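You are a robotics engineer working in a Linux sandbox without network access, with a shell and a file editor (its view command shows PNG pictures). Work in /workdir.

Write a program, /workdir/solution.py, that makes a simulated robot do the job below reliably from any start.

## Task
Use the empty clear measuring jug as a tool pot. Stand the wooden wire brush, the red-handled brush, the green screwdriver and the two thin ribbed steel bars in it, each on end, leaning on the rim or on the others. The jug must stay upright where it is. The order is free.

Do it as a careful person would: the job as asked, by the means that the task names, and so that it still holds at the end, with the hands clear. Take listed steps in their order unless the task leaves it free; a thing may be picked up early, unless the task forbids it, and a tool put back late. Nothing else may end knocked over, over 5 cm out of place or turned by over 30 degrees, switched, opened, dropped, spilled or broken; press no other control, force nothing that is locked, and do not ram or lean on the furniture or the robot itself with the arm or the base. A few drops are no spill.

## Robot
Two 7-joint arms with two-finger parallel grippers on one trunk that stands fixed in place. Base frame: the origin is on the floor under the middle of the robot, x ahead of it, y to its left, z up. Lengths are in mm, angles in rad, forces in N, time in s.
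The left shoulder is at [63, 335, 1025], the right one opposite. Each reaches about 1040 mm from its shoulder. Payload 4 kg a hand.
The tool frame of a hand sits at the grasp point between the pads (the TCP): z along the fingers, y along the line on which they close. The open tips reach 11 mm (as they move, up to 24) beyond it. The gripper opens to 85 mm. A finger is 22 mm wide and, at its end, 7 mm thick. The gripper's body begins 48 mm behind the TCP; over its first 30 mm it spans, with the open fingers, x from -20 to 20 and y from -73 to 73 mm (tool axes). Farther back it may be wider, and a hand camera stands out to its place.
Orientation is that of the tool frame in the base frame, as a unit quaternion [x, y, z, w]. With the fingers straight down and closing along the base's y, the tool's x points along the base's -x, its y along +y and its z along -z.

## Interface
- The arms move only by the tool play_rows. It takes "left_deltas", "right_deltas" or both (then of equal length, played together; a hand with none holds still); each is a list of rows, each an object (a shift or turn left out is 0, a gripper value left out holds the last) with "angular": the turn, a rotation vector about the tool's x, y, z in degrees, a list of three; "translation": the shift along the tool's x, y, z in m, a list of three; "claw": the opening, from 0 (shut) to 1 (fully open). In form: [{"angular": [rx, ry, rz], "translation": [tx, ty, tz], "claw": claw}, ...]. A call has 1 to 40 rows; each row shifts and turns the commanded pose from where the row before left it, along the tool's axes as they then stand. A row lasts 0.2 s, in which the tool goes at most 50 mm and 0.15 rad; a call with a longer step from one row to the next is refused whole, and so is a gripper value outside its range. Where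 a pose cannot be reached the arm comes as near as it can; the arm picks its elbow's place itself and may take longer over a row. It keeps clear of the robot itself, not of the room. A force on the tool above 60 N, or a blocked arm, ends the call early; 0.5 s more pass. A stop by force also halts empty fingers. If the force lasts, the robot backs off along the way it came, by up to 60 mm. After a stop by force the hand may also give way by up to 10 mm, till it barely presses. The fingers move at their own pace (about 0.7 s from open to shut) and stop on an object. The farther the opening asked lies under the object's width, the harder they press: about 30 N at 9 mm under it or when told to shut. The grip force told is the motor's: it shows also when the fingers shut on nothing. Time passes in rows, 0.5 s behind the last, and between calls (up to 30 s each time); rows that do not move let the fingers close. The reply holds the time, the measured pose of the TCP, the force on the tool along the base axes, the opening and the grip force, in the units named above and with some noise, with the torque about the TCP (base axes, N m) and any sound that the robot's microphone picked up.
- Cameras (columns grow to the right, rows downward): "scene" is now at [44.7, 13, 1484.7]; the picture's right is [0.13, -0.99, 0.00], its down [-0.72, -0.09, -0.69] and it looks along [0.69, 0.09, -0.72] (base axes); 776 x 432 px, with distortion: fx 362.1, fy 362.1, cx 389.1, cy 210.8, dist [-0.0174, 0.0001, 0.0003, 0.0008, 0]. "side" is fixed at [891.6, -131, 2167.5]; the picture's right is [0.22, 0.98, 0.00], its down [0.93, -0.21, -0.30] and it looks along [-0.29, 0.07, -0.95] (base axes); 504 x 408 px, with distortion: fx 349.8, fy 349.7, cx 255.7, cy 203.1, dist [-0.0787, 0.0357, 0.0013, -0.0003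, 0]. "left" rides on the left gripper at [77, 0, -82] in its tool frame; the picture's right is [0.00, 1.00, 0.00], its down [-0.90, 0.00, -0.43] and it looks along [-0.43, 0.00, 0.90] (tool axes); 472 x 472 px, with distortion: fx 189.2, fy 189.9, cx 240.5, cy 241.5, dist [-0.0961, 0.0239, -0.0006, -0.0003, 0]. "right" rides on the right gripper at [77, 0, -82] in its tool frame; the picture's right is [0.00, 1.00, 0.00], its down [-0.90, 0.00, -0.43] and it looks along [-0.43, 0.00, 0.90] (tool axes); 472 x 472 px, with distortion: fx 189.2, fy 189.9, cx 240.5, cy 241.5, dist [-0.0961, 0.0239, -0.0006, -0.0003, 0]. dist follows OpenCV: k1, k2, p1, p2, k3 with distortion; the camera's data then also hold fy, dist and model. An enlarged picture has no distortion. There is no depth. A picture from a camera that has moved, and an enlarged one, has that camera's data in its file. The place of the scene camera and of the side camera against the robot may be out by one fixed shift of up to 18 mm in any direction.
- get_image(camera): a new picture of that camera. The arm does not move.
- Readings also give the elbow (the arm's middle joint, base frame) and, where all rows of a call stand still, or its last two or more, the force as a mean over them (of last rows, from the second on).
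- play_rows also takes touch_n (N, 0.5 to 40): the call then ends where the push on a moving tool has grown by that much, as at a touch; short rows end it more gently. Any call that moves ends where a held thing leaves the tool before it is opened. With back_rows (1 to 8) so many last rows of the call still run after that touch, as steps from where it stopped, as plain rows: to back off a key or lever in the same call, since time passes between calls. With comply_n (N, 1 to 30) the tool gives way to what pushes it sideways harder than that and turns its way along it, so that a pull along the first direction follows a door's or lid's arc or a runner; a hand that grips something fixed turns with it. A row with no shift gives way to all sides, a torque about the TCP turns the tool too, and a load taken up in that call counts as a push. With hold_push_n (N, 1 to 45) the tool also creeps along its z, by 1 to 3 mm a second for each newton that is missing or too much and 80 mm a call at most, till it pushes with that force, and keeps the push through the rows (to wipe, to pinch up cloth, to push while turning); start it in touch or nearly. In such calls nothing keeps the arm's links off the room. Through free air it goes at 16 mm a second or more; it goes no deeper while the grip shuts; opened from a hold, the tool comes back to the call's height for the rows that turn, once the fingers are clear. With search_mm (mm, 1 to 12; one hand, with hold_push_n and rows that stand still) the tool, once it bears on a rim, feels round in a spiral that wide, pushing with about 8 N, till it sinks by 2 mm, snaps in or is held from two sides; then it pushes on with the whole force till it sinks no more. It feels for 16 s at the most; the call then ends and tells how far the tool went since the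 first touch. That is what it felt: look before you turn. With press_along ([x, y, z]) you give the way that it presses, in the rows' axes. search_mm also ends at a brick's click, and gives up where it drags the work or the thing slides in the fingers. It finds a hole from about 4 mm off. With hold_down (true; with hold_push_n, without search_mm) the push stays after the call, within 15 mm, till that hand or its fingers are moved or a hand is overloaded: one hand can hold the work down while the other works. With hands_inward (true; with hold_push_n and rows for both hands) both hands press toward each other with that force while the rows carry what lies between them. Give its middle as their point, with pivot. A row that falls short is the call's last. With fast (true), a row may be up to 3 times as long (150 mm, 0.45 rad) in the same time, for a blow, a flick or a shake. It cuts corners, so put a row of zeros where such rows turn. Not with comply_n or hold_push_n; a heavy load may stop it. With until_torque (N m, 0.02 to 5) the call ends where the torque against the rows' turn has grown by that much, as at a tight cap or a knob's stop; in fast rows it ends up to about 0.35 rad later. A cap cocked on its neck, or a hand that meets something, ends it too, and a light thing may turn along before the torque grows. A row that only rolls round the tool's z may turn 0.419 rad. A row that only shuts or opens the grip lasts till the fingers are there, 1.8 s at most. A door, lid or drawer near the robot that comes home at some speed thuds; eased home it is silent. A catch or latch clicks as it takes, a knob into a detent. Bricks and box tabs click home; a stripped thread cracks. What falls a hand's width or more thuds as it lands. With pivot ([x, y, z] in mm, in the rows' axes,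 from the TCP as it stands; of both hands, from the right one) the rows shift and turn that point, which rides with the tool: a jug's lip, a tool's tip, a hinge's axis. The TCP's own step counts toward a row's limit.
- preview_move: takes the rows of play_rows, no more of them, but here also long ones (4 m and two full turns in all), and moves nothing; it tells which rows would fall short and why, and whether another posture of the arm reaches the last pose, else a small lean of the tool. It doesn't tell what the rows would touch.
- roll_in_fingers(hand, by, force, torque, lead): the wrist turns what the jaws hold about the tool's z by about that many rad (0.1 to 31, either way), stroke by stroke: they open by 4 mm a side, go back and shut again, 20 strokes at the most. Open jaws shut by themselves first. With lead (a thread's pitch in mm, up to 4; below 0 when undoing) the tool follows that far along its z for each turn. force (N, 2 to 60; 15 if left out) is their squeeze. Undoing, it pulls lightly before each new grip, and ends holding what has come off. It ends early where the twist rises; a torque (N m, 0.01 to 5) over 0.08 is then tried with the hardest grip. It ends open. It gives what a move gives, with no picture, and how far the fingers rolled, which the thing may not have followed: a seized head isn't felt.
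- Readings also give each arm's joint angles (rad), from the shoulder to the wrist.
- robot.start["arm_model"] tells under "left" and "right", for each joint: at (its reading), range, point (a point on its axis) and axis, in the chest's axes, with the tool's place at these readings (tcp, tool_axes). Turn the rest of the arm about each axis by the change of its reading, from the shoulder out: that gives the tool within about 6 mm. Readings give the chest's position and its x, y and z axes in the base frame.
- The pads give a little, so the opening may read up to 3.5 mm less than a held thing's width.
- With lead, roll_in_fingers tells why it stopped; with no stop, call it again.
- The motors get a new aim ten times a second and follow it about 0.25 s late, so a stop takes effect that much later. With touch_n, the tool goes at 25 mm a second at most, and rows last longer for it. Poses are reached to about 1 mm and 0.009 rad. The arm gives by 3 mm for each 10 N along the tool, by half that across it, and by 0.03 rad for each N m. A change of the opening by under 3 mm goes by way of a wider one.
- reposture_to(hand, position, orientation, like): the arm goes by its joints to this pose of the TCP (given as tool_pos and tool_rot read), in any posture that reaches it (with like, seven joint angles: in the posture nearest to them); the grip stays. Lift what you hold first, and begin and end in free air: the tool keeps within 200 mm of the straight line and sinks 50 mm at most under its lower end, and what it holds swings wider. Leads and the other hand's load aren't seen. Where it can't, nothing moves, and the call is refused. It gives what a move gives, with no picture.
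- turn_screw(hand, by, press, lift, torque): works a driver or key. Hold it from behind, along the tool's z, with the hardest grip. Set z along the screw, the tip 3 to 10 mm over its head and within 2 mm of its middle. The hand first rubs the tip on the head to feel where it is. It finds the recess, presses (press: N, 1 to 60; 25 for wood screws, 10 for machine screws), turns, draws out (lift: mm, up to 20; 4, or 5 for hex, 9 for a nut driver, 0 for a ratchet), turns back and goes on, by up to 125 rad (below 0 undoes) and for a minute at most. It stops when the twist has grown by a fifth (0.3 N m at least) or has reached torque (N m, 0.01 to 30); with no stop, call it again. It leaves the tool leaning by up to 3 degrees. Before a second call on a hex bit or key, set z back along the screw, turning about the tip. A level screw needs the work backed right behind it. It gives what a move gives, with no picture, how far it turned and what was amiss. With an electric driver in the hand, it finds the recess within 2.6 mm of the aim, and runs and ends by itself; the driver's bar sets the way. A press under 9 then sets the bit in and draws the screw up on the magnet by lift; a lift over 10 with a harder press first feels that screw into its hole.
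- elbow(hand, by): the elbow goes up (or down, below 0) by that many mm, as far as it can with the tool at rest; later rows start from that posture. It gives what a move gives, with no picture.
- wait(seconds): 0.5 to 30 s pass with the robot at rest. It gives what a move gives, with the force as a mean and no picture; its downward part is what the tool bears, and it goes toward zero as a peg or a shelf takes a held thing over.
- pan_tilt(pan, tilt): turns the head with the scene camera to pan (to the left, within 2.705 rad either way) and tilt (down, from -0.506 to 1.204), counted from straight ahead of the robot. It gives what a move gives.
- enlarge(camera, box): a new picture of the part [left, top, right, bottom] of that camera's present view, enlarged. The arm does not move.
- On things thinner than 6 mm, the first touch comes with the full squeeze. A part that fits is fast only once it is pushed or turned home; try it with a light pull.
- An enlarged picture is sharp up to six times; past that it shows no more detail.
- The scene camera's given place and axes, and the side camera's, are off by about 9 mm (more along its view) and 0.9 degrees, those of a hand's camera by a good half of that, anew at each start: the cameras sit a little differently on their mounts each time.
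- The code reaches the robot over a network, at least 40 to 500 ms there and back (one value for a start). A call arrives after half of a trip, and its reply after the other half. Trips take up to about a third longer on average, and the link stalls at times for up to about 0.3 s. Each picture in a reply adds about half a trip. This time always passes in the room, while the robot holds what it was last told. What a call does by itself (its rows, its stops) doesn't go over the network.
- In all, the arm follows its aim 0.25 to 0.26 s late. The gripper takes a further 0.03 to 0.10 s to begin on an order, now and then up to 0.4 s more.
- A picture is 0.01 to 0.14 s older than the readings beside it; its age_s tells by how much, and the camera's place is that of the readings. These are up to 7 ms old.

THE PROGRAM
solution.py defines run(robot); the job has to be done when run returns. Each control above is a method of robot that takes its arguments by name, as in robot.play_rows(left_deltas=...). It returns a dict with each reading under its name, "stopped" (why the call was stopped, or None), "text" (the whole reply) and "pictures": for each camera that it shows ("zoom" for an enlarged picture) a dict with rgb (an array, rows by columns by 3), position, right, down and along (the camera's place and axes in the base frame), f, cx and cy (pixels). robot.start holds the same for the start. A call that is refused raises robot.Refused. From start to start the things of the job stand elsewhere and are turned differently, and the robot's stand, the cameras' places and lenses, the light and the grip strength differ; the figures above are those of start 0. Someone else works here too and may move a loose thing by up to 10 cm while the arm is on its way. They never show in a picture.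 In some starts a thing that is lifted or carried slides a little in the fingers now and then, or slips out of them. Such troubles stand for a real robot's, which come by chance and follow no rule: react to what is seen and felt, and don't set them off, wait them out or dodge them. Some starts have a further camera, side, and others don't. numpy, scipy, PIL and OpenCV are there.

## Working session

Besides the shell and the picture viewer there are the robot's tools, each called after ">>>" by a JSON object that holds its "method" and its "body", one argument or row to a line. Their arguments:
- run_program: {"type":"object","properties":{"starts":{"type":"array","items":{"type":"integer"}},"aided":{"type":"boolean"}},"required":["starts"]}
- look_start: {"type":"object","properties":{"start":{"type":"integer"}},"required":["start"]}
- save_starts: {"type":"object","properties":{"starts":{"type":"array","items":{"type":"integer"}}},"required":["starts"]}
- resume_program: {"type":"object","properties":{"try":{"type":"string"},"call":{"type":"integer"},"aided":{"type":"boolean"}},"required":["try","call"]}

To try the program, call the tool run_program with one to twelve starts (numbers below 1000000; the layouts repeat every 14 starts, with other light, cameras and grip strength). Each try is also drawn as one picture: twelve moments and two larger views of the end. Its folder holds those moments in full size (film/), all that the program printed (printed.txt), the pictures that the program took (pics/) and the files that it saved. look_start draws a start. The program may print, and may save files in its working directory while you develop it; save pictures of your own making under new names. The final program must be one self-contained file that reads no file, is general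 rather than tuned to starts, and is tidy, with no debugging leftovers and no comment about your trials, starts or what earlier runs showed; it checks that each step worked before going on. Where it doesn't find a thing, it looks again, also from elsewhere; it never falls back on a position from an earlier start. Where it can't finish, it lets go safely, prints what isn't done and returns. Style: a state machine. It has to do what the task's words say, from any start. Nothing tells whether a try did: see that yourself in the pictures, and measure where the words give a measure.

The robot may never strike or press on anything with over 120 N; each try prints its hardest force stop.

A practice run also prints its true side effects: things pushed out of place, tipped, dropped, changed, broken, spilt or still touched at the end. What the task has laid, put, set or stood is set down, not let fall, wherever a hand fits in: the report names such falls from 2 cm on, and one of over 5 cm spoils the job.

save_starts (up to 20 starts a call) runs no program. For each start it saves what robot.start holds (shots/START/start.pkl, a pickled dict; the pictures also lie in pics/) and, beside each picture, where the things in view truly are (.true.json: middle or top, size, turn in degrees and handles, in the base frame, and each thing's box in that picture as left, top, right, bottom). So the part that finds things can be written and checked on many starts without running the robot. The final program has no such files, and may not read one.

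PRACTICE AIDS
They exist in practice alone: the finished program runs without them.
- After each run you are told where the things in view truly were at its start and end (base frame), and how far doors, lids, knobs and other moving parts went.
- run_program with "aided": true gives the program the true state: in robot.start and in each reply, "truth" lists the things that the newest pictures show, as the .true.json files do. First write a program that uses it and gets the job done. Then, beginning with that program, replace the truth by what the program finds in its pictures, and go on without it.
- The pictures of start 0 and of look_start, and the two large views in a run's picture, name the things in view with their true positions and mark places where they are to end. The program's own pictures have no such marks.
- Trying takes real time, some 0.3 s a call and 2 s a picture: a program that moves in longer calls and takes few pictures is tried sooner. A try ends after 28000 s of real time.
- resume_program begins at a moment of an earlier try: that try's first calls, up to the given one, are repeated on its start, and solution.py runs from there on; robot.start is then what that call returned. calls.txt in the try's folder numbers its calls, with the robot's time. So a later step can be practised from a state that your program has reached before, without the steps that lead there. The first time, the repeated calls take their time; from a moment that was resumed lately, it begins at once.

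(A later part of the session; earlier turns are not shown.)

```bash
cd /workdir/dev; cat src/70_job.py
```

```text
# ---------------------------------------------------------------- the job

class State(Enum):
    SURVEY = auto()
    CHOOSE = auto()
    REACH = auto()
    GRIP = auto()
    CARRY = auto()
    LOWER = auto()
    RELEASE = auto()
    LAY_DOWN = auto()
    INSPECT = auto()
    SEARCH = auto()
    RECOVER = auto()
    FINISH = auto()


def box_around(middles, reach, top):
    """The corners of a box that stands on each of these points."""
    corners = np.array(list(itertools.product((-reach, reach), (-reach, reach), (0, top))))
    return (np.reshape(middles, (-1, 1, 3)) + corners).reshape(-1, 3)


class Job:
    """The state machine: each state is the method of its name and returns the next state."""
    TOUR = (((530, 110), -10, 65), ((660, 330), -60, 48), ((560, 500), 20, 68))
    MAX_STEPS, MAX_SETBACKS, MAX_ATTEMPTS, MAX_CARRIES, MAX_SEARCHES = 220, 12, 9, 4, 3

    def __init__(self, robot):
        self.body = Body(robot)
        self.level, self.bench, self.jug = 900.0, None, None
        self.tools = [Tool(kind) for kind in (SCREWDRIVER, RED_BRUSH, WIRE_BRUSH, BAR, BAR)]
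        self.hand = self.tool = self.grasp = self.postures = self.stand = None
        self.direct, self.failed_grasps, self.failed_stands = True, [], []
        self.surveys = self.searches = self.carries = self.setbacks = 0

    def run(self):
        state = State.SURVEY
        for _ in range(self.MAX_STEPS):
            if state is State.FINISH:
                break
            state = self.step(state)
        self.finish()

    def step(self, state):
        try:
            return getattr(self, state.name.lower())()
        except Dropped:
            print(f"The {self.tool.kind.name} slipped out of the fingers.")
            self.body.loads[self.hand], self.tool.place, self.searches = None, None, 0
        except Blocked as reason:
            print(f"A move was cut short: {reason}")
            self.setbacks += 1
        return State.RECOVER if self.setbacks < self.MAX_SETBACKS else State.FINISH

    # ------------------------------------------------------------ moving about

    @property
    def hold(self):
        return self.body.loads.get(self.hand)

    def tools_at(self, *places):
        return [tool for tool in self.tools if tool.place in places]

    def room(self, hand, without=None):
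        tools = [tool for tool in self.tools_at("bench", "jug") if tool is not without]
        return Room(self.level, self.bench, self.jug, tools, self.body.outline(OTHER[hand]))

    def margin(self, hand, p, R):
        """How clear of everything the hand, with what it holds, would be at this pose."""
        balls = self.body.hand_and_load(hand)
        return self.room(hand).margins(place_points(balls[:, :3], p, R), balls[:, 3]).min()

    def travel(self, hand, p, R, postures):
        """Takes the hand, with what it holds, to a pose by a way that is clear."""
        body, room, balls = self.body, self.room(hand), self.body.hand_and_load(hand)
        hold, now, (start, frame) = body.loads[hand], body.joints(hand), body.pose(hand)
        change = np.abs(postures[0] - now)
        if change.max() < 0.6 and change[2] < 0.25 and min(abs(now[5]), abs(postures[0][5])) > 0.35:
            shares = np.linspace(0, 1, 14)[:, None]
            frames = frame @ turn(shares * Rotation.from_matrix(frame.T @ R).as_rotvec())
            if room.slack(place_points(balls[:, :3], start + shares * (p - start), frames), balls[:, 3]) >= 0:
                body.slide(hand, p, R)
                return
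        load = hold and hold.foot + hold.axis * hold.tool.kind.balance
        route = plan_route(body.arms[hand], room, now, postures[:2], balls, load)
        if route is None:
            raise Blocked("there is no clear way")
        body.follow(hand, route, p, R)

    def travel_to_any(self, hand, poses, margin, like=None):
        """Goes to the first of these poses that is clear and within reach; tells whether there was one."""
        here, frame = self.body.pose(hand)
        for p, R in poses:
            if self.margin(hand, p, R) < margin:
                continue
            if np.linalg.norm(here - p) < 25 and np.abs(frame - R).max() < 0.1:
                return True
            postures = self.body.arms[hand].postures([(p, R)], self.body.joints(hand) if like is None else like)
            if postures:
                self.travel(hand, p, R, postures if like is None else postures[:1])
                return True
        return False

    def stand_by(self, hand):
        """Puts the hand to its own side of the jug, where its camera watches the jug."""
        side = HANDS[hand]
        self.travel_to_any(hand, [(self.jug.base + heading(np.radians(side * bearing)) * away + UP * height,
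                                   hand_frame(side * (bearing - 180), 11))
                                  for height in (250, 310) for away in (320, 270) for bearing in (122, 110, 135)], 35)

    # ------------------------------------------------------------ looking

    def look(self, cameras, points):
        return [self.body.look(camera, self.level, points) for camera in cameras]

    def look_over_bench(self):
        return [self.body.look("scene", self.level, box_around((750, y, self.level), 230, 100)) for y in (400, 0, -400)]

    def tour(self, shift):
        """Pictures of the whole bench from both hands and from the head."""
        views = []
        for hand, side in HANDS.items():
            for (x, y), bearing, pitch in self.TOUR:
                place = np.array([x + shift, side * y, self.level + 300])
                poses = [(place + UP * lift, hand_frame(side * bearing, pitch - lift / 6)) for lift in (0, 50, 100)]
                if self.travel_to_any(hand, poses, 25):
                    width = self.body.lenses[hand]["rgb"].shape[1]
                    views.append(self.body.look(hand, self.level, box=width * np.array([0.16, 0.02, 0.84, 0.7])))
        return views + self.look_over_bench()

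    def look_at_jug(self):
        points = box_around(self.jug.base, 115, 280)
        if self.hold:
            held = place_points(self.hold.balls()[:, :3], *self.body.pose(self.hand))
            points = np.vstack([points, box_around(held, 25, 25)])
        return self.look(self.body.lenses, points)

    def update_jug(self, views):
        """Follows the jug, and what stands in it, if it has been moved; tells whether it was seen."""
        jug = self.jug
        base, value = fit_jug(views, self.level, jug.base, 130)
        shift = np.linalg.norm(base - jug.base)
        jug.doubted = value < (0.4 if shift < 15 else 0.8)
        if shift > 2.5 and not jug.doubted:
            for tool in self.tools_at("jug"):
                tool.foot = tool.foot + base - jug.base
            jug.base = base
            if shift > 15:
                jug.handle = find_handle(jug, views)
        return not jug.doubted

    def update_lying(self, views):
        """Checks the tools on the bench, then searches it for those that are missing or in doubt."""
        blank(views, [tool for tool in self.tools_at("jug") if not tool.doubted])
        for tool in self.tools_at("bench"):
            if sightings(tool.kind, tool.foot, tool.axis, views)[0].max() > 0.7:
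                pose = fit_lying(tool.kind, tool.foot, tool.axis, views, self.level)[:2]
                if not agreement(tool.kind, *pose, views, 0.5) > 0.55:
                    tool.place = None
                    continue
                tool.foot, tool.axis = pose
            blank(views, [tool])
        for tool in self.tools:
            if (tool.place is None or tool.doubted) and (pose := find_lying(tool.kind, views, self.level, self.bench.top)):
                tool.put("bench", *pose, -UP)
                blank(views, [tool])

    def update_standing(self, views):
        """Checks how the tools in the jug stand, and whether a missing one is among them."""
        for view in views:
            self.jug.unveil(view)
        blank(views, self.tools_at("bench"))
        for tool in sorted(self.tools_at("jug", None), key=lambda tool: (not tool.place, PLAINEST.index(tool.kind))):
            pose = fit_standing(tool, self.jug, views)
            if pose:
                tool.put("jug", *pose, tool.face if tool.place else pose[1] * (1, 1, 0))
                blank(views, [tool])
            elif tool.place:
                tool.doubted = True

    def update_hold(self, views, wide=True):
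        self.body.loads[self.hand] = fit_held(self.hold, *self.body.pose(self.hand), views, wide)
        self.follow_hold("hand")
        blank(views, [self.tool])

    def follow_hold(self, place):
        """Notes the held tool's pose in the room."""
        p, R = self.body.pose(self.hand)
        self.tool.put(place, p + R @ self.hold.foot, R @ self.hold.axis, R[:, 2])

    # ------------------------------------------------------------ deciding

    def grasps(self, hand, tool, grasps):
        """The usable ones of these grasps, the best first; those at a spot where one has failed count as worse."""
        rated = [(cost + 4 * sum(np.linalg.norm(tool.point(grasp.s) - spot) < 7 for spot in self.failed_grasps), grasp)
                 for cost, grasp in grasps]
        return usable_grasps(tool, rated, self.body.arms[hand], self.room(hand, self.tool), self.body.joints(hand))

    def plan_stand(self, hand, hold, like=None):
        return plan_stand(hold, HANDS[hand], self.body.arms[hand], self.room(hand, self.tool), self.body.joints(hand),
                          self.failed_stands, like)

    def plan_taking(self, hands):
        """How to take the tool: (hand, tool with its foot chosen, grasp, postures, whether to stand it up at once)."""
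        direct, shifts = [], []
        for hand, way in itertools.product(hands, self.tool.ways()):
            for cost, grasp, postures in itertools.islice(self.grasps(hand, way, standing_grasps(way.kind)), 3):
                stand = self.plan_stand(hand, grasp.hold(way, *grasp.pose(way, self.level)[:2]))
                if stand:
                    direct.append((cost + stand.cost / 3 + 2 * (hand != hands[0]), cost, (hand, way, grasp, postures, True)))
        _, least, best = min(direct, key=lambda option: option[0], default=(0, np.inf, None))
        handicap = 9 + 3 * self.tool.attempts
        for hand in hands if least > handicap else ():
            for cost, grasp, postures in itertools.islice(self.grasps(hand, self.tool, carrying_grasps(self.tool.kind)), 1):
                shifts.append((cost + handicap, (hand, self.tool, grasp, postures, False)))
        return min([(least, best)] + shifts, key=lambda option: option[0])[1]

    # ------------------------------------------------------------ the states

    def survey(self):
        """Calibrates the cameras, finds the jug and the tools, and maps the rest."""
        self.surveys += 1
        views = self.tour(-40 * (self.surveys - 1))
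        self.level = calibrate(views, self.body.mounts, self.level)
        base, value = fit_jug(views, self.level)
        if value < 1.2:
            return State.SURVEY if self.surveys < self.MAX_SEARCHES else State.FINISH
        for camera in self.body.lenses:
            colours = [view.typical for view in views if view.camera == camera]
            self.body.bench_colours[camera] = np.median(colours, axis=0) if colours else None
        self.jug, self.bench = Jug(base), Bench(views, self.level)
        self.jug.handle = find_handle(self.jug, views)
        self.update_lying(views)
        self.bench.map_clutter(views, self.jug, self.tools_at("bench"))
        return State.CHOOSE

    def choose(self):
        """Picks the next tool and how to take it: to stand it up at once, or to lay it better first."""
        missing = self.jug.doubted or self.tools_at(None)
        if self.searches < (self.MAX_SEARCHES if missing else any(tool.doubted for tool in self.tools)):
            return State.SEARCH
        for tool in self.tools_at("bench"):
            if self.jug.doubted or tool.attempts >= self.MAX_ATTEMPTS:
                continue
            self.tool, y = tool, tool.point(tool.kind.balance)[1]
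            hands = sorted((hand for hand in HANDS if HANDS[hand] * y > -130), key=lambda hand: -HANDS[hand] * y)
            self.stand_by(OTHER[hands[0]])
            plan = self.plan_taking(hands)
            if plan:
                self.hand, way, self.grasp, self.postures, self.direct = plan
                tool.foot, tool.axis = way.foot, way.axis
                tool.attempts += 1
                return State.REACH
        return State.FINISH

    def reach(self):
        """Goes over the tool and looks whether it still lies there."""
        hand, tool, ends = self.hand, self.tool, self.tool.ends()
        self.stand_by(OTHER[hand])
        p, R, _ = self.grasp.pose(tool, self.level)
        self.body.set_fingers(hand, self.grasp.opening(tool))
        self.travel(hand, p + UP * HOVER, R, self.postures)
        self.update_lying(self.look((hand, "scene"), box_around(ends, 110, 0)))
        if tool.place != "bench" or np.abs(tool.ends() - ends).max() > 20:
            print(f"The {tool.kind.name} isn't where it was.")
            return State.CHOOSE
        return State.GRIP

    def grip(self):
        """Shuts the fingers on the tool, once they are seen to be round it, and lifts it."""
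        body, hand, tool, grasp = self.body, self.hand, self.tool, self.grasp
        p, R, _ = grasp.pose(tool, self.level)
        if self.feel_down(p, R) and self.straddles():
            body.set_fingers(hand, 0)
            if max(2, 0.6 * grasp.width(tool) - 2) < body.opening(hand) < grasp.width(tool) + 14:
                hold = grasp.hold(tool, *body.pose(hand))
                body.loads[hand] = Hold(tool, hold.foot * (1, 0, 1), unit(hold.axis * (1, 0, 1)), body.opening(hand))
                tool.place, self.carries, self.failed_stands = "hand", 0, []
                body.slide(hand, p + UP * HOVER, R, step=10)
                return State.CARRY if self.direct else State.LAY_DOWN
            body.set_fingers(hand, grasp.opening(tool))
        print(f"The {tool.kind.name} couldn't be gripped there.")
        self.failed_grasps.append(tool.point(grasp.s))
        body.slide(hand, p + UP * HOVER, R, step=10)
        self.update_lying(self.look((hand, "scene"), box_around(tool.ends(), 110, 0)))
        return State.CHOOSE

    def feel_down(self, p, R):
        """Lowers the open fingers round the tool, by the feel of the bench; tells whether nothing was in their way."""
        body, hand = self.body, self.hand
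        height = lowest_tip(p, R, self.grasp.opening(self.tool)) - self.level
        body.slide(hand, p + UP * HOVER, R)
        touched = (body.slide(hand, p + UP * 8, R, step=4, touch=4)
                   or body.slide(hand, p - UP * (height + 6) * (height < 9), R, step=1.2, touch=2.5))
        raised = (body.pose(hand)[0][2] - p[2] + height) * touched
        if raised < 6:
            body.slide(hand, p + UP * raised, R)
        return raised < 6

    def straddles(self):
        """Looks whether the tool lies between the open fingers. A view too poor to tell counts as a yes."""
        tool, (p, R) = self.tool, self.body.pose(self.hand)
        views = self.look([self.hand], box_around(tool.ends(), 30, 0))
        foot, axis, _ = fit_lying(tool.kind, tool.foot, tool.axis, views, self.level)
        off = foot + axis * self.grasp.s - tool.point(self.grasp.s)
        if agreement(tool.kind, foot, axis, views, 0.15) > 0.45:
            return abs(off @ R[:, 1]) < 9 and abs(off @ axis) < 18
        return tool.attempts > 2 or np.isnan(agreement(tool.kind, tool.foot, tool.axis, views, 0.15))

    def carry(self):
        """Holds the tool upright beside the jug, looks at both, and brings its foot over the chosen spot."""
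        hand, side = self.hand, HANDS[self.hand]
        self.carries += 1
        stand = self.carries <= self.MAX_CARRIES and self.plan_stand(hand, self.hold)
        if not stand:
            return State.LAY_DOWN
        beside = [(stand.p + UP * lift + away * heading(np.radians(side * bearing)), stand.R)
                  for lift in (190, 235, 290) for away in (120, 160, 200) for bearing in (100, 125, 150)]
        self.travel_to_any(hand, beside + [(stand.p + stand.rise, stand.R)], 30, like=stand.postures[0])
        views = self.look_at_jug()
        self.update_hold(views)
        if not self.update_jug(views):
            return State.LAY_DOWN
        if self.failed_stands:
            self.update_standing(views)
        return State.LOWER if self.go_over_jug(stand.R) else State.LAY_DOWN

    def go_over_jug(self, like):
        """Plans how to stand the tool and takes it high over that spot; tells whether there was a way."""
        self.stand = stand = self.plan_stand(self.hand, self.hold, like)
        if stand:
            self.travel(self.hand, stand.p + stand.rise, stand.R, stand.postures)
        return bool(stand)

    def aim(self):
        """Where in the jug the held tool's foot and waist will be."""
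        points = self.hold.foot + np.outer((0, Jug.HEIGHT), self.hold.axis)
        return place_points(points, self.stand.p, self.stand.R) - self.jug.base

    def lower(self):
        """Checks the aim, then lowers the tool till its foot is felt on the jug's floor."""
        body, hand, aimed = self.body, self.hand, self.aim()
        views = self.look_at_jug()
        self.update_hold(views)
        if not self.update_jug(views):
            return State.CARRY
        if np.abs(self.aim() - aimed).max() > 4 and not self.go_over_jug(self.stand.R):
            return State.LAY_DOWN
        p, R = self.stand.p, self.stand.R
        body.slide(hand, p + self.stand.rise, R)
        touched = body.slide(hand, p + UP * 15, R, step=3, touch=3) or body.slide(hand, p - UP * 15, R, step=1.2, touch=2.5)
        self.follow_hold("hand")
        if not touched or self.tool.foot[2] > self.level + Jug.FLOOR + 8:
            views = self.look_at_jug()
            for view in views:
                self.jug.unveil(view)
            blank(views, self.tools_at("jug"))
            self.update_hold(views, wide=False)
        if self.tool.foot[2] < self.level + Jug.FLOOR + (8 if touched else 3):
            return State.RELEASE
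        print(f"The {self.tool.kind.name} didn't reach the jug's floor.")
        self.failed_stands.append(p)
        body.slide(hand, p + self.stand.rise, R, step=6)
        return State.CARRY

    def release(self):
        """Lets the tool lean on the rim and draws the open hand back."""
        self.open_hand("jug", release_opening(self.hold))
        p, R = self.body.pose(self.hand)
        self.body.slide(self.hand, p - 70 * R[:, 2], step=7)
        self.searches, self.failed_stands = 0, []
        return State.INSPECT

    def open_hand(self, place, opening):
        self.follow_hold(place)
        self.body.loads[self.hand] = None
        self.body.set_fingers(self.hand, opening)

    def lay_down(self):
        """Lays the held tool on a free patch of the bench from which it can be taken better."""
        body, hand = self.body, self.hand
        self.carries = self.MAX_CARRIES
        self.update_hold(self.look(body.lenses, box_around(body.pose(hand)[0] - UP * 180, 230, 260)))

        def regrasp(laid):
            return min(next(self.grasps(hand, way, standing_grasps(way.kind)), [30])[0] for way in laid.ways())

        plan = plan_laying(self.hold, body.arms[hand], self.room(hand), body.joints(hand), regrasp)
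        if plan is None:
            raise Blocked("there is no free place for the tool")
        p, R, postures = plan
        self.travel(hand, p + UP * HOVER, R, postures)
        if not body.slide(hand, p + UP * 10, R, step=4, touch=5):
            body.slide(hand, p - UP * 25, R, step=1.5, touch=4)
        self.let_go()
        return State.CHOOSE

    def let_go(self):
        """Opens the fingers on the bench and rises."""
        self.open_hand("bench", self.hold.opening + 18)
        self.body.slide(self.hand, self.body.pose(self.hand)[0] + UP * HOVER, step=10)

    def inspect(self):
        """With both hands clear, looks how the jug and the tools in it stand."""
        for hand in HANDS:
            self.stand_by(hand)
        views = self.look_at_jug()
        if self.update_jug(views):
            self.update_standing(views)
        return State.CHOOSE

    def search(self):
        """Looks for everything again: first from where the hands stand by, then from all round."""
        self.searches += 1
        if self.searches == 1:
            for hand in HANDS:
                self.stand_by(hand)
            views = self.look_over_bench() + self.look(HANDS, box_around(self.jug.base, 400, 0))
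        else:
            views = self.tour(60 * (self.searches % 2))
        self.update_jug(views)
        self.update_lying(views)
        return State.INSPECT if self.tools_at(None) else State.CHOOSE

    def recover(self):
        """After a slip or a blocked move: lifts the hand clear and starts afresh."""
        if self.bench is None:
            return State.SURVEY if self.surveys < self.MAX_SEARCHES else State.FINISH
        for _ in range(8 if self.hand else 0):
            p, R = self.body.pose(self.hand)
            if (self.margin(self.hand, p, R) > 15 or not self.body.arms[self.hand].within_reach(p + UP * 40, R)
                    or self.body.slide(self.hand, p + UP * 40, step=4, touch=6)):
                break
        if self.hold:
            return State.CARRY if self.direct else State.LAY_DOWN
        return State.CHOOSE

    def finish(self):
        """Sets down anything still held, takes the hands clear and tells what isn't done."""
        try:
            if self.hold:
                below = np.append(self.body.pose(self.hand)[0][:2], self.level)
                if self.body.slide(self.hand, below, step=3, touch=4):
                    self.let_go()
            for hand in HANDS if self.jug else ():
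                self.stand_by(hand)
        except (Blocked, Dropped):
            print("A hand couldn't be taken clear.")
        left = [tool.kind.name for tool in self.tools if tool.place != "jug"]
        if self.jug is None or self.jug.doubted:
            print("Not done: the jug isn't seen standing.")
        elif left:
            print(f"Not done: not in the jug: {', '.join(left)}.")
        else:
            print("All five tools stand in the jug.")


def run(robot):
    Job(robot).run()
```

>>> {"method": "run_program", "body": {
  "starts": [4,5,6,7],
  "aided": true
}}

```text
start 4: the simulator could not run this start; take another

start 5: the simulator could not run this start; take another

start 6: the simulator could not run this start; take another

start 7: the simulator could not run this start; take another
```

```bash
cd /workdir/dev; cat src/00_head.py src/50_plan.py; cat dbg.py summ.py
```

```text
"""Stand five tools on end in a clear measuring jug.

Lengths are in mm and angles in rad unless a name says degrees; places are in the base frame.
"""
import itertools
from dataclasses import dataclass, field, replace
from enum import Enum, auto

import cv2
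import numpy as np
from scipy import ndimage
from scipy.optimize import least_squares
from scipy.spatial.transform import Rotation

UP = np.array([0.0, 0.0, 1.0])
HANDS = {"left": 1, "right": -1}
OTHER = {"left": "right", "right": "left"}


# ---------------------------------------------------------------- geometry

def unit(v):
    v = np.asarray(v, float)
    return v / np.maximum(np.linalg.norm(v, axis=-1, keepdims=True), 1e-9)


def dot(a, b):
    return np.sum(a * b, axis=-1)


def heading(angle):
    """Level unit vectors."""
    angle = np.asarray(angle, float)
    return np.stack([np.cos(angle), np.sin(angle), np.zeros_like(angle)], -1)


def turn(rotvec):
    return Rotation.from_rotvec(rotvec).as_matrix()


def blur(image, sigma):
    return cv2.GaussianBlur(image.astype(np.float32), (0, 0), sigma)


def ramp(x, low, high):
    """0 at low and 1 at high, whichever is the greater."""
    return np.clip((x - low) / (high - low), 0, 1)


def disc(radius):
    return cv2.getStructuringElement(cv2.MORPH_ELLIPSE, (2 * int(radius) + 1,) * 2)


def refine(score, start, spread, rounds=8, count=120):
    """Climbs a score that takes many rows of parameters at once; returns the best row and its score."""
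    rng = np.random.default_rng(0)
    best, spread = np.array(start, float), np.array(spread, float)
    for _ in range(rounds):
        rows = best + spread * rng.normal(size=(count, len(best))) * rng.uniform(0.2, 1, (count, 1))
        rows[0] = best
        values = score(rows)
        best, spread = rows[values.argmax()], spread * 0.72
    return best, values.max()


# ---------------------------------------------------------------- planning

HOVER = 70


@dataclass
class Room:
    """What a moving hand has to keep clear of. Until the bench is mapped, all of it counts as cluttered."""
    level: float
    bench: Bench
    jug: Jug
    tools: list
    other_arm: tuple

    def clearance(self, points):
        """Signed distance to everything but the bench's top."""
        gaps = [points[..., 0] + np.maximum(np.abs(points[..., 1]) - 150, 0) - 200]
        gaps.append(self.bench.clearance(points) if self.bench else points[..., 2] - self.level - 255)
        if self.jug:
            gaps.append(self.jug.clearance(points, solid=True))
        gaps += [tool.clearance(points) for tool in self.tools]
        for a, b, radius in self.other_arm:
            share = np.clip((points - a) @ (b - a) / np.sum((b - a) ** 2), 0, 1)
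            gaps.append(np.linalg.norm(points - a - share[..., None] * (b - a), axis=-1) - radius)
        return np.minimum.reduce(gaps)

    def gaps(self, centres, radii):
        return np.minimum(self.clearance(centres), centres[..., 2] - self.level) - radii

    @property
    def crown(self):
        """The height that the jug and the tools in it may reach."""
        return max([Jug.HEIGHT] + [tool.kind.length + 6 for tool in self.tools if tool.place == "jug"])

    def margins(self, centres, radii):
        """On a new last axis: the gaps, and those to all the space that the tools in the jug could lean into."""
        gaps = around = self.gaps(centres, radii)
        if self.crown > Jug.HEIGHT:
            d = centres - self.jug.base
            spread = np.clip(62 + 0.8 * (d[..., 2] - Jug.HEIGHT), 50, 125)
            around = corner_distance(np.hypot(d[..., 0], d[..., 1]) - spread, d[..., 2] - self.crown) - radii + 15
        return np.stack([gaps, around], -1)

    def slack(self, centres, radii):
        """By how much a way (steps by balls) keeps more than a safe margin, which may be less near its ends."""
        least, wanted = self.margins(centres, radii).min(1), 20
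        for end in (0, -1):
            away = np.linalg.norm(centres - centres[end], axis=-1).mean(1, keepdims=True)
            wanted = np.minimum(wanted, least[end] - 3 + 0.1 * away)
        return (least - wanted).min()


def plan_route(arm, room, start, goals, balls, load=None):
    """Postures that lead clear of everything to one of the goals, or None.

    load is a point in the hand's axes that is best kept low and over the bench.
    """
    along = np.linspace(0, 4, 33)[1:-1]
    blend = np.maximum(1 - np.abs(along[:, None] - np.arange(5)), 0)

    def knots(rows):
        return np.hstack([np.tile(start, (len(rows), 1)), rows, np.tile(goal, (len(rows), 1))]).reshape(-1, 5, 7)

    def swept(q):
        centres, radii = arm.balls(q, balls)
        return centres[:, :-5], radii[:-5]

    def costs(rows):
        path = knots(rows)
        q = (blend @ path).reshape(-1, 7)
        parts = [np.linalg.norm(np.maximum(35 - room.margins(*swept(q)), 0), axis=1),
                 np.diff(path, axis=1) * [40, 40, 60, 40, 25, 25, 20],
                 300 * np.maximum(np.maximum(arm.low + 0.12 - path, path - arm.high + 0.12), 0)]
        if start[5] * goal[5] > 0:
            parts.append(300 * np.maximum(0.45 - path[..., 5] * np.sign(goal[5]), 0))
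        if load is not None:
            point = place_points(load[None], *arm.forward(q)[:2])[:, 0]
            parts += [0.15 * np.maximum(room.bench.front + 110 - point[:, 0], 0), 0.015 * (point[:, 2] - room.level)]
        return np.hstack([part.reshape(len(rows), -1) for part in parts])

    def slopes(row):
        values = costs(np.vstack([row, row + 0.01 * np.eye(len(row))]))
        return (values[1:] - values[0]).T / 0.01

    best, most = None, -10
    for lift, goal in itertools.product((0.1, 0.45), goals):
        guess = np.linspace(start, goal, 5)[1:-1] - lift * (np.arange(7) == 1)
        fit = least_squares(lambda row: costs(row[None])[0], guess.ravel(), slopes, max_nfev=14, ftol=0.01, x_scale=0.3)
        path = np.clip(knots(fit.x[None])[0], arm.low + 0.02, arm.high - 0.02)
        slack = room.slack(*swept(np.linspace(path[:-1], path[1:], 20, axis=1).reshape(-1, 7)))
        if slack > most:
            best, most = path[1:], slack
        if most >= 0:
            break
    return best


@dataclass
class Grasp:
    """s: where along the tool; slant, roll: the hand's angles to it in degrees; flip: -1 puts the camera at the foot."""
    s: float
    slant: float
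    roll: float
    flip: int
    spare: float

    def width(self, tool):
        return 2 * tool.kind.half_width(self.s)

    def opening(self, tool):
        return min(self.width(tool) + self.spare, 84)

    def pose(self, tool, level):
        """The hand's place and axes, and how far its shut fingertips then reach past the tool's axis."""
        down = turn(tool.axis * np.radians(self.roll)) @ unit(tool.axis * tool.axis[2] - UP)
        sin, cos = np.sin(np.radians(self.slant)), np.cos(np.radians(self.slant))
        x, z = self.flip * (sin * tool.axis + cos * down), sin * down - cos * tool.axis
        R = np.column_stack([x, np.cross(z, x), z])
        p = tool.point(self.s) - z * tip_reach(self.width(tool))
        lowest = min(lowest_tip(p, R, opening) for opening in (self.width(tool), self.opening(tool)))
        depth = min((lowest - level - 1) / -z[2], 18)
        return p + z * depth, R, depth

    def hold(self, tool, p, R):
        return Hold(tool, R.T @ (tool.foot - p), R.T @ tool.axis, self.width(tool))

    def clearance(self, tool, p, R, room):
        """The least gap between the open hand and anything but this tool and the bench under the fingers."""
        balls = hand_balls(self.opening(tool))
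        centres = place_points(balls[:, :3], p, R)
        return min((room.clearance(centres) - balls[:, 3]).min(), (centres[:, 2] - balls[:, 3] - room.level)[12:].min())


def lowest_tip(p, R, opening):
    return p[2] + R[2, 2] * tip_reach(opening) - 11 * abs(R[2, 0]) - (opening / 2 + 7) * abs(R[2, 1])


def spares(kind):
    """How much wider than the tool the fingers may open, with a cost; widest where bristles may stick out."""
    return zip((52, 30, 18) if kind.bristles else (30, 18), (0, 2, 4))


def standing_grasps(kind):
    """Grasps from which the tool can be stood up, each with a cost."""
    rolls = [0, kind.roll / 2, -kind.roll / 2, kind.roll, -kind.roll] if kind.roll else [0]
    return [(i + 1.5 * j + abs(roll) / 5 + tight, Grasp(s, slant, roll, 1, spare))
            for i, s in enumerate(kind.holds) for j, slant in enumerate(kind.slants)
            for roll in rolls for spare, tight in spares(kind)]


def carrying_grasps(kind):
    """Grasps near the balance point, good enough to lay the tool elsewhere, each with a cost."""
    slants = (90, 80, 100) if kind is BAR else (90, 78, 102, 66, 114, 54, 126, 45, 135)
    rolls = (0, 10, -10, 18, -18, 26, -26) if kind.roll else (0, 7, -7)
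    return [(abs(off) / 12 + abs(slant - 90) / 12 + abs(roll) / 5 + tight, Grasp(kind.balance + off, slant, roll, flip, spare))
            for off in (0, 22, -22, 45, -45, 68, -68, 90, -90) for slant in slants for roll in rolls
            for flip in (1, -1) for spare, tight in spares(kind) if abs(off) < 50 or kind is BAR]


def usable_grasps(tool, grasps, arm, room, now):
    """Yields (cost, grasp, postures over it) for the grasps that are clear and within reach, the best first."""
    ranked = []
    for cost, grasp in grasps:
        p, R, depth = grasp.pose(tool, room.level)
        if depth > tool.kind.half_thickness(grasp.s) / 2 - 5 and arm.within_reach(p + UP * HOVER, R):
            gap = grasp.clearance(tool, p, R, room)
            if gap > 3:
                ranked.append((cost + max(16 - gap, 0) / 3, grasp, p, R))
    for cost, grasp, p, R in sorted(ranked, key=lambda row: row[0])[:25]:
        postures = arm.postures([(p + UP * HOVER, R), (p, R)], now)
        if postures:
            yield cost, grasp, postures


def release_opening(hold):
    return min(hold.opening + 14, 85)


@dataclass
class Stand:
    """The hand's pose with the tool standing in the jug, the rise from there to above all, the postures up there."""
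    p: np.ndarray
    R: np.ndarray
    rise: np.ndarray
    postures: list
    cost: float


def plan_stand(hold, side, arm, room, now, failed=(), like=None):
    """How to stand the held tool on the jug's floor, all but leaning on the rim; None if there is no way.

    The tool gets there straight down from above, and the open hand leaves backward.
    failed holds places of the hand that didn't work; like is an orientation to stay close to.
    """
    jug, kind, rng, count = room.jug, hold.tool.kind, np.random.default_rng(3), 4000
    tool, hand, rise = hold.balls(), hand_balls(release_opening(hold)), UP * (room.crown + 20)
    bearing, facing = rng.uniform(-np.pi, np.pi, count), np.radians(rng.uniform(-20, 95, count)) * -side
    offset, skew = rng.uniform(-34, 24, count), rng.uniform(-0.3, 0.3, count)
    outward = heading(bearing)
    feet = (jug.base + UP * (jug.FLOOR + 1) + outward * offset[:, None]
            + np.cross(UP, outward) * (skew * (45 - offset))[:, None])
    ahead = unit(UP - hold.axis * hold.axis[2])
    in_hand = np.array([hold.axis, ahead, np.cross(hold.axis, ahead)])
    at_rim = np.full(count, 40.0)
    for _ in range(4):
        axes = unit(jug.base + UP * jug.HEIGHT + outward * at_rim[:, None] - feet)
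        ahead = unit(heading(facing) - axes * dot(axes, heading(facing))[:, None])
        R = np.stack([axes, ahead, np.cross(axes, ahead)], -1) @ in_hand
        p = feet - R @ hold.foot
        wall = jug.clearance(place_points(tool[:, :3], p, R), solid=False) - tool[:, 3]
        at_rim += wall.min(1) - 3
    lean = np.degrees(np.arccos(axes[:, 2]))
    edgewise = (1 - np.abs(dot(ahead, outward))) * (kind.half_width(170) > 1.5 * kind.half_thickness(170))
    cost = (0.6 * np.maximum(14 - lean, 0) + 4 * np.abs(skew) + 5 * edgewise + 2 * np.abs(facing * -side - 0.95)
            + 6 * (1 - np.cos(bearing - np.radians(kind.lean[0]))) + 0.08 * np.abs(offset - kind.lean[1]))
    for spot in failed:
        cost += 20 * ramp(np.linalg.norm(p - spot, axis=1), 50, 0)
    if like is not None:
        cost += 4 * Rotation.from_matrix(R @ like.T).magnitude()
    lowest = np.argsort((tool[:, :3] - hold.foot) @ hold.axis)[:len(tool) // 4]
    keep = np.flatnonzero((np.abs(wall.min(1) - 3) < 1.5) & (wall[:, lowest].min(1) > 6) & (lean > 10)
                          & arm.within_reach(p + rise, R))
    for lifts, backs, best in (([0], [], 500), ([0, 15, 35, 60, 90, 125, 170, 220], [20, 45, 70], 20)):
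        moves = [p[keep] + UP * lift for lift in lifts] + [p[keep] - R[keep, :, 2] * back for back in backs]
        hand_gap = np.min([room.gaps(place_points(hand[:, :3], at, R[keep]), hand[:, 3]).min(1) for at in moves], 0)
        tool_gap = np.full(len(keep), 99.0)
        for other, at in itertools.product(room.tools, moves[:len(lifts)]):
            if other.place == "jug":
                gap = other.clearance(place_points(tool[:, :3], at, R[keep])) - tool[:, 3]
                tool_gap = np.minimum(tool_gap, gap.min(1))
        total = cost[keep] + np.maximum(25 - hand_gap, 0) ** 2 / 25 + np.maximum(12 - tool_gap, 0) ** 2 / 15
        order = [i for i in np.argsort(total) if hand_gap[i] > 2 and tool_gap[i] > -4][:best]
        keep, total = keep[order], total[order]
        if not len(keep):
            return None
    for i, value in zip(keep, total):
        poses = [(p[i] + rise * share, R[i]) for share in (1, 0.67, 0.33, 0)] + [(p[i] - 70 * R[i, :, 2], R[i])]
        postures = arm.postures(poses, now)
        if postures:
            return Stand(p[i], R[i], rise, postures, value)
    return None


def plan_laying(hold, arm, room, now, regrasp):
    """The hand's pose that lays the tool on a free patch of bench where regrasp(tool) finds a good grasp.

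    Returns (place, axes, postures over it), or None.
    """
    kind, rng, count = hold.tool.kind, np.random.default_rng(4), 1500
    here, frame = (part[0] for part in arm.forward(now[None])[:2])
    middle = here + frame @ (hold.foot + hold.axis * kind.length / 2)
    axes = unit(heading(rng.uniform(-np.pi, np.pi, count)) + UP * kind.slope)
    middles = np.column_stack([middle[:2] + rng.uniform(-350, 350, (count, 2)), np.full(count, room.level + kind.rest[0])])
    s = np.linspace(-0.5, 0.5, 14)[:, None] * kind.length
    points = middles[:, None] + axes[:, None] * s
    free = np.minimum(room.clearance(points).min(1) - 45, Grid.at(room.bench.inset, points).min(1) - 35)
    cost = np.linalg.norm(middles - middle, axis=1) / 100 + np.arccos(np.clip(axes @ frame @ hold.axis, -1, 1))
    down = unit(UP - hold.axis * hold.axis[2])
    in_hand, hand, options = np.array([hold.axis, down, np.cross(hold.axis, down)]), hand_balls(hold.opening + 20), []
    for i in [i for i in np.argsort(cost - np.minimum(free, 40) / 25) if free[i] > 0][:150]:
        down = unit(axes[i] * axes[i, 2] - UP)
        R = np.column_stack([axes[i], down, np.cross(axes[i], down)]) @ in_hand
        laid = Tool(kind, "bench", middles[i] - axes[i] * kind.length / 2, axes[i])
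        p = laid.foot - R @ hold.foot
        if room.gaps(place_points(hand[12:, :3], p, R), hand[12:, 3]).min() > 10:
            postures = arm.postures([(p + UP * HOVER, R), (p, R)], now)
            if postures:
                options.append((regrasp(laid) + np.linalg.norm(postures[0] - now) / 2 + len(options) / 4, p, R, postures))
                if options[-1][0] < 3 + len(options) / 4 or len(options) > 24:
                    break
    return min(options, key=lambda option: option[0])[1:] if options else None

"""Development wrapper: records every call, logs beliefs against the truth, draws overlays."""
import sys,os,time,pickle,traceback
os.environ.setdefault('OMP_NUM_THREADS','1')
import sol
from sol import *
np.set_printoptions(precision=1,suppress=True,linewidth=200)
NAMES={'wire brush':WIRE_BRUSH,'grease brush':RED_BRUSH,'cross screwdriver':SCREWDRIVER,'ribbed cross bar':BAR}
class Rec:
    def __init__(s,robot,log):
        s._r,s.start,s.Refused,s.log,s.n,s.truth,s.t=robot,robot.start,robot.Refused,log,0,{},0
        os.makedirs('rec',exist_ok=True); s.dump(robot.start)
    def dump(s,x):
        with open(f'rec/{s.n//50:03d}.pkl','ab') as f: pickle.dump(x,f)
    def __getattr__(s,name):
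        def f(**k):
            s.n+=1
            try: r=getattr(s._r,name)(**k)
            except s.Refused as e:
                s.dump((name,k,str(e))); s.log(f'   {s.n} {name} REFUSED {e}'); raise
            s.dump((name,k,r))
            if r.get('truth'): s.truth=[t for t in r['truth'] if t['name'] in NAMES or 'jug' in t['name']] or s.truth
            h=k.get('hand') or next((h for h in HANDS if h+'_deltas' in k),None)
            if h:
                s.t=r['time']
                extra=[x for x in r if 'reach' in x or 'sound' in x or 'short' in x]
                s.log(f"   {s.n} {name[:4]}{len(k.get(h+'_deltas',[])) or ''} t{r['time']} {h[0]} p{np.array(r[h+'_tool_pos'])} F{np.linalg.norm(r[h+'_contact_force']):.1f} w{r[h+'_width']} q{np.array(r[h+'_joint angles'])}"+(f" dq{np.abs(np.array(r[h+'_joint angles'])-k['like']).max():.2f}" if 'like' in k else '')+(' STOP '+r['stopped'][:70] if r['stopped'] else '')+''.join(f' [{x}: {r[x]}]' for x in extra))
            return r
        return f
class Dbg(Job):
    def __init__(s,robot,draw=True):
        s.out=open('log.txt','w'); s.rec=Rec(robot,s.log) if not isinstance(robot,Replay) else robot; s.draw=draw; s.views=[]
        sol.print=lambda *a:(s.log('!! '+' '.join(map(str,a))),print(*a))
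        super().__init__(s.rec)
        look=s.body.look
        def look2(*a,**k):
            v=look(*a,**k); v.n=s.rec.n; v.clean={k:x.copy() for k,x in v.looks.items()}; s.views.append(v); return v
        s.body.look=look2
    def log(s,x): s.out.write(x+'\n'); s.out.flush()
    def describe(s,t):
        if t.foot is None: return f'{t.kind.name[:5]}:None'
        c=t.point(t.kind.length/2); o=f'{t.kind.name[:5]}:{t.place}'
        if t.place in('jug','hand'): o+=f' foot{t.foot-s.jug.base} {np.degrees(np.arccos(t.axis[2])):.0f}@{np.degrees(np.arctan2(t.axis[1],t.axis[0])):.0f}'
        else: o+=f' c{c} yaw{np.degrees(np.arctan2(t.axis[1],t.axis[0])):.0f}'
        T=[x for x in s.rec.truth if NAMES.get(x['name']) is t.kind]
        if T:
            x=min(T,key=lambda x:np.linalg.norm(c-x['centre'])); o+=f" err{c-x['centre']} z{x['foot_top_z']}"
            if t.place=='jug' and x.get('handles'):
                a=unit(np.array(x['handles'][0])-x['centre']); a=a*np.sign(a[2]); o+=f" true{np.degrees(np.arccos(a[2])):.0f}@{np.degrees(np.arctan2(a[1],a[0])):.0f}"
        if t.doubted: o+=' DOUBTED' 
        return o
    def wrap(s,name,views,f,which):
        fresh=[]
        for v in views:
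            w=View.__new__(View); w.__dict__.update(v.__dict__); w.looks=v.clean; fresh.append(w)
        if not isinstance(s.rec,Replay):
            with open('cases.pkl','ab') as fh: pickle.dump(dict(name=name,views=[(v.camera,v.n,s.body.mounts[v.camera],v.typical,np.packbits(np.isnan(v.clean['red']))) for v in views],tools=[(t.kind.name,t.place,t.foot,t.axis,t.face) for t in s.tools],jug=(s.jug.base,s.jug.handle),level=s.level,truth=s.rec.truth,hold=s.hold and (s.tools.index(s.tool),s.hold.foot,s.hold.axis,s.hold.opening,s.body.pose(s.hand))),fh)
        r=f()
        for t in which():
            shs,ags=sightings(t.kind,t.foot,t.axis,fresh) if t.foot is not None else (np.zeros(1),)*2; sh=shs.max()
            if sh>.7 or t.place!='bench': s.log(f'  {name} {s.describe(t)} seen '+' '.join(f'{int(a*9.9)}{int(b*9.9)}' for a,b in zip(shs,ags)))
        if s.draw:
            for v in views:
                im=v.rgb[...,::-1].copy(); im[np.isnan(v.clean['red'])]//=2
                for t in s.tools:
                    if t.foot is not None:
                        for p in v.project(t.point(np.linspace(0,t.kind.length,9))):
                            if np.abs(p).max()<3000: cv2.circle(im,tuple(p.round().astype(int)),2,{'jug':(255,255,0),'hand':(255,0,255),'bench':(0,255,255),None:(0,0,255)}[t.place],-1)
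                for h in(0,145):
                    for p in v.project(s.jug.base+UP*h+heading(np.arange(16)*np.pi/8)*s.jug.radius(h)):
                        if np.abs(p).max()<3000: cv2.circle(im,tuple(p.round().astype(int)),1,(0,255,0),-1)
                cv2.imwrite(f'ov_{v.n:03d}.jpg',im)
        return r
    def update_lying(s,views): return s.wrap('lying',views,lambda:Job.update_lying(s,views),lambda:s.tools_at('bench',None))
    def update_standing(s,views): return s.wrap('stand',views,lambda:Job.update_standing(s,views),lambda:s.tools_at('jug',None))
    def update_hold(s,views,wide=True):
        h=s.hold; r=s.wrap('hold',views,lambda:Job.update_hold(s,views,wide),lambda:[s.tool]); g=s.hold
        s.log(f'  hold s {-h.foot@h.axis:.0f}->{-g.foot@g.axis:.0f} slant {np.degrees(np.arccos(-h.axis[2])):.1f}->{np.degrees(np.arccos(-g.axis[2])):.1f} same={g is h}'); return r
    def update_jug(s,views):
        b,val=fit_jug(views,s.level,s.jug.base,130); old=s.jug.base; r=Job.update_jug(s,views)
        T=[x for x in s.rec.truth if 'jug' in x['name']]
        s.log(f'  jug {r} val{val:.2f} shift{(b-old)[:2]}'+(f" err{(s.jug.base-T[0]['centre']+15*heading(np.radians(T[0]['yaw'])))[:2]} yaw{T[0]['yaw']} z{T[0]['foot_top_z']}" if T else '')); return r
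    def go_over_jug(s,like):
        r=Job.go_over_jug(s,like)
        if r:
            p,R=s.stand.p,s.stand.R; a=R@s.hold.axis
            s.log(f'  plan c{s.stand.cost:.1f} foot{(p+R@s.hold.foot-s.jug.base)[:2]} {np.degrees(np.arccos(a[2])):.0f}@{np.degrees(np.arctan2(a[1],a[0])):.0f} az{np.degrees(np.arctan2(R[1,2],R[0,2])):.0f} pit{-np.degrees(np.arcsin(R[2,2])):.0f} q{s.stand.postures[0]}')
        else: s.log('  plan NONE')
        return r
    def step(s,state):
        s.log(f'== {state.name} t{s.rec.t} cpu{time.process_time():.0f}'+(f' {s.hand} {s.tool.kind.name} {s.grasp} direct={s.direct}' if state is State.REACH else ''))
        s.views=[]
        return super().step(state)
def records(d):
    import glob
    for fn in sorted(glob.glob(d+'/rec/*.pkl')):
        with open(fn,'rb') as f:
            while True:
                try: yield pickle.load(f)
                except EOFError: break
class Replay:
    class Refused(Exception): pass
    def __init__(s,d):
        s.f=records(d); s.start=next(s.f); s.n=0; s.truth={}; s.t=0
    def __getattr__(s,name):
        def f(**k):
            n,k0,r=next(s.f,('end',0,0)); s.n+=1
            if n!=name: raise EOFError(f'diverged at {s.n}: {name} vs {n}')
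            if isinstance(r,str): raise s.Refused(r)
            if r.get('truth'): s.truth=[t for t in r['truth'] if t['name'] in NAMES or 'jug' in t['name']] or s.truth
            s.t=r.get('time',s.t)
            return r
        return f
def run(robot):
    j=Dbg(robot)
    try: j.run()
    except Exception:
        j.log(traceback.format_exc()); print(traceback.format_exc()[-700:])
"""One line a try: summ.py RUN"""
import sys,glob,re
for d in sorted(glob.glob(f'/workdir/runs/{int(sys.argv[1]):03d}_*'),key=lambda d:int(d.split('start')[1])):
    L=open(d+'/log.txt').read().split('\n')
    seq=''
    for l in L:
        if l.startswith('== '):
            w=l.split(); s=w[1]
            if s=='REACH': seq+=f" {w[4][0]}{w[5][:1].upper()}"+('' if 'direct=True' in l else '~')
            else: seq+={'SURVEY':'V','CHOOSE':'','GRIP':'g','CARRY':'c','LOWER':'l','RELEASE':'r','LAY_DOWN':'D','INSPECT':'i','SEARCH':'S','RECOVER':'!'}[s]
        elif l.startswith('!!'): seq+='['+l[3:].replace('The ','')[:46]+']'
        elif l.startswith('Traceback'): seq+='[CRASH]'
    t=[x for x in re.findall(r' t(\d+)\.',' '.join(L))]
    print(d.split('start')[1],f't{t[-1] if t else 0}',seq)
```

```bash
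ls -lt /workdir/runs | head -8; ls /workdir/runs/012* 2>/dev/null | head -30; free -m; ps aux --sort=-%mem | head -5
```

```text
total 120
drwxr-xr-x 2 agent agent  4096 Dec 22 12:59 011_start6
drwxr-xr-x 2 agent agent 12288 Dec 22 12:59 011_start4
drwxr-xr-x 2 agent agent  4096 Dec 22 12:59 011_start8
drwxr-xr-x 2 agent agent  4096 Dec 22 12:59 011_start7
drwxr-xr-x 2 agent agent  4096 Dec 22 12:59 011_start5
drwxr-xr-x 2 agent agent  4096 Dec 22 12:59 011_start2
drwxr-xr-x 2 agent agent  4096 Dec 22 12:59 009_start1
               total        used        free      shared  buff/cache   available
Mem:            3984         261        3810          13          73        3722
Swap:              0           0           0
USER       PID %CPU %MEM    VSZ   RSS TTY      STAT START   TIME COMMAND
root         1  0.3  0.3  63440 13184 ?        S<Ll 12:59   0:04 /process_api --firecracker-init --addr 0.0.0.0:2024 --max-ws-buffer-size 32768 --block-local-connections --log-vsock-port 5002 --control-vsock-port 5001 --listen-vsock-port 2024 --tcp-readiness-only --auth-required
agent      774  0.0  0.1   6028  5068 ?        Ss   13:00   0:00 bash /dev/fd/3
agent     1151  0.0  0.1   7112  4240 ?        R    13:21   0:00 ps aux --sort=-%mem
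```

>>> {"method": "run_program", "body": {
  "starts": [18],
  "aided": true
}}

```text
start 18: the program ran to its end; ended at 588 s after 292 calls; force stops 0; side effects: none; picture: runs/013_start18/film.png
truly, at the start (base frame, mm): wire brush middle [651.0, -405.0, 920.0], turned 165.0 degrees; measuring jug middle [785.0, -27.0, 972.0], turned -101.0 degrees; grease brush middle [682.0, 349.0, 908.0], turned -23.0 degrees; cross screwdriver middle [605.0, 8.0, 915.0], turned -101.0 degrees; ribbed cross bar middle [638.0, -271.0, 904.0], turned 170.0 degrees; ribbed cross bar middle [680.0, 3.0, 904.0], turned -94.0 degrees
truly, at the end (base frame, mm): wire brush middle [762.0, -39.0, 1037.0], turned -151.0 degrees; measuring jug middle [784.0, -27.0, 972.0], turned -100.0 degrees; grease brush middle [772.0, 24.0, 1013.0], turned 118.0 degrees; cross screwdriver middle [790.0, -16.0, 994.0], turned 150.0 degrees; ribbed cross bar middle [758.0, -22.0, 1011.0], turned -12.0 degrees; ribbed cross bar middle [799.0, 25.0, 1009.0], turned -89.0 degrees; spattered gas nozzle middle [898.0, -190.0, 1022.0], turned 0.0 degrees; bending pin middle [898.0, 120.0, 965.0], turned 0.0 degrees; steel test coupon middle [678.0, -550.0, 905.0], turned -80.0 degrees; rebar offcut middle [785.0, 510.0, 912.0], turned -93.0 degrees; steel test coupon middle [768.0, -550.0, 905.0], turned -97.0 degrees; rebar offcut middle [807.0, 510.0, 912.0], turned -91.0 degrees; offcut tin middle [818.0, 510.0, 925.0], turned -90.0 degrees; left workbench drawer middle [745.0, 354.0, 778.0], slid to 0.0 (shut 0.0, open 415.0); rebar offcut middle [829.0, 510.0, 912.0], turned -89.0 degrees; bending pin middle [898.0, 20.0, 965.0], turned 0.0 degrees
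truly, parts that move: left workbench drawer slides from 0 (shut) to 415 (open) mm: 0 at the start, 0 to 0 on the way, 0 at the end; vice jaw slides from 0 (shut) to 80 (open) mm: -0 at the start, -0 to -0 on the way, -0 at the end; vice screw bar turns from 0 (shut) to 200 (open) degrees: -0 at the start, -0 to -0 on the way, -0 at the end; right workbench drawer slides from 0 (shut) to 415 (open) mm: 0 at the start, 0 to 0 on the way, 0 at the end; parts scale tare button slides from 0 (shut) to 2 (open) mm: -0 at the start, -0 to -0 on the way, -0 at the end
The steel bar didn't reach the jug's floor.
All five tools stand in the jug.
```

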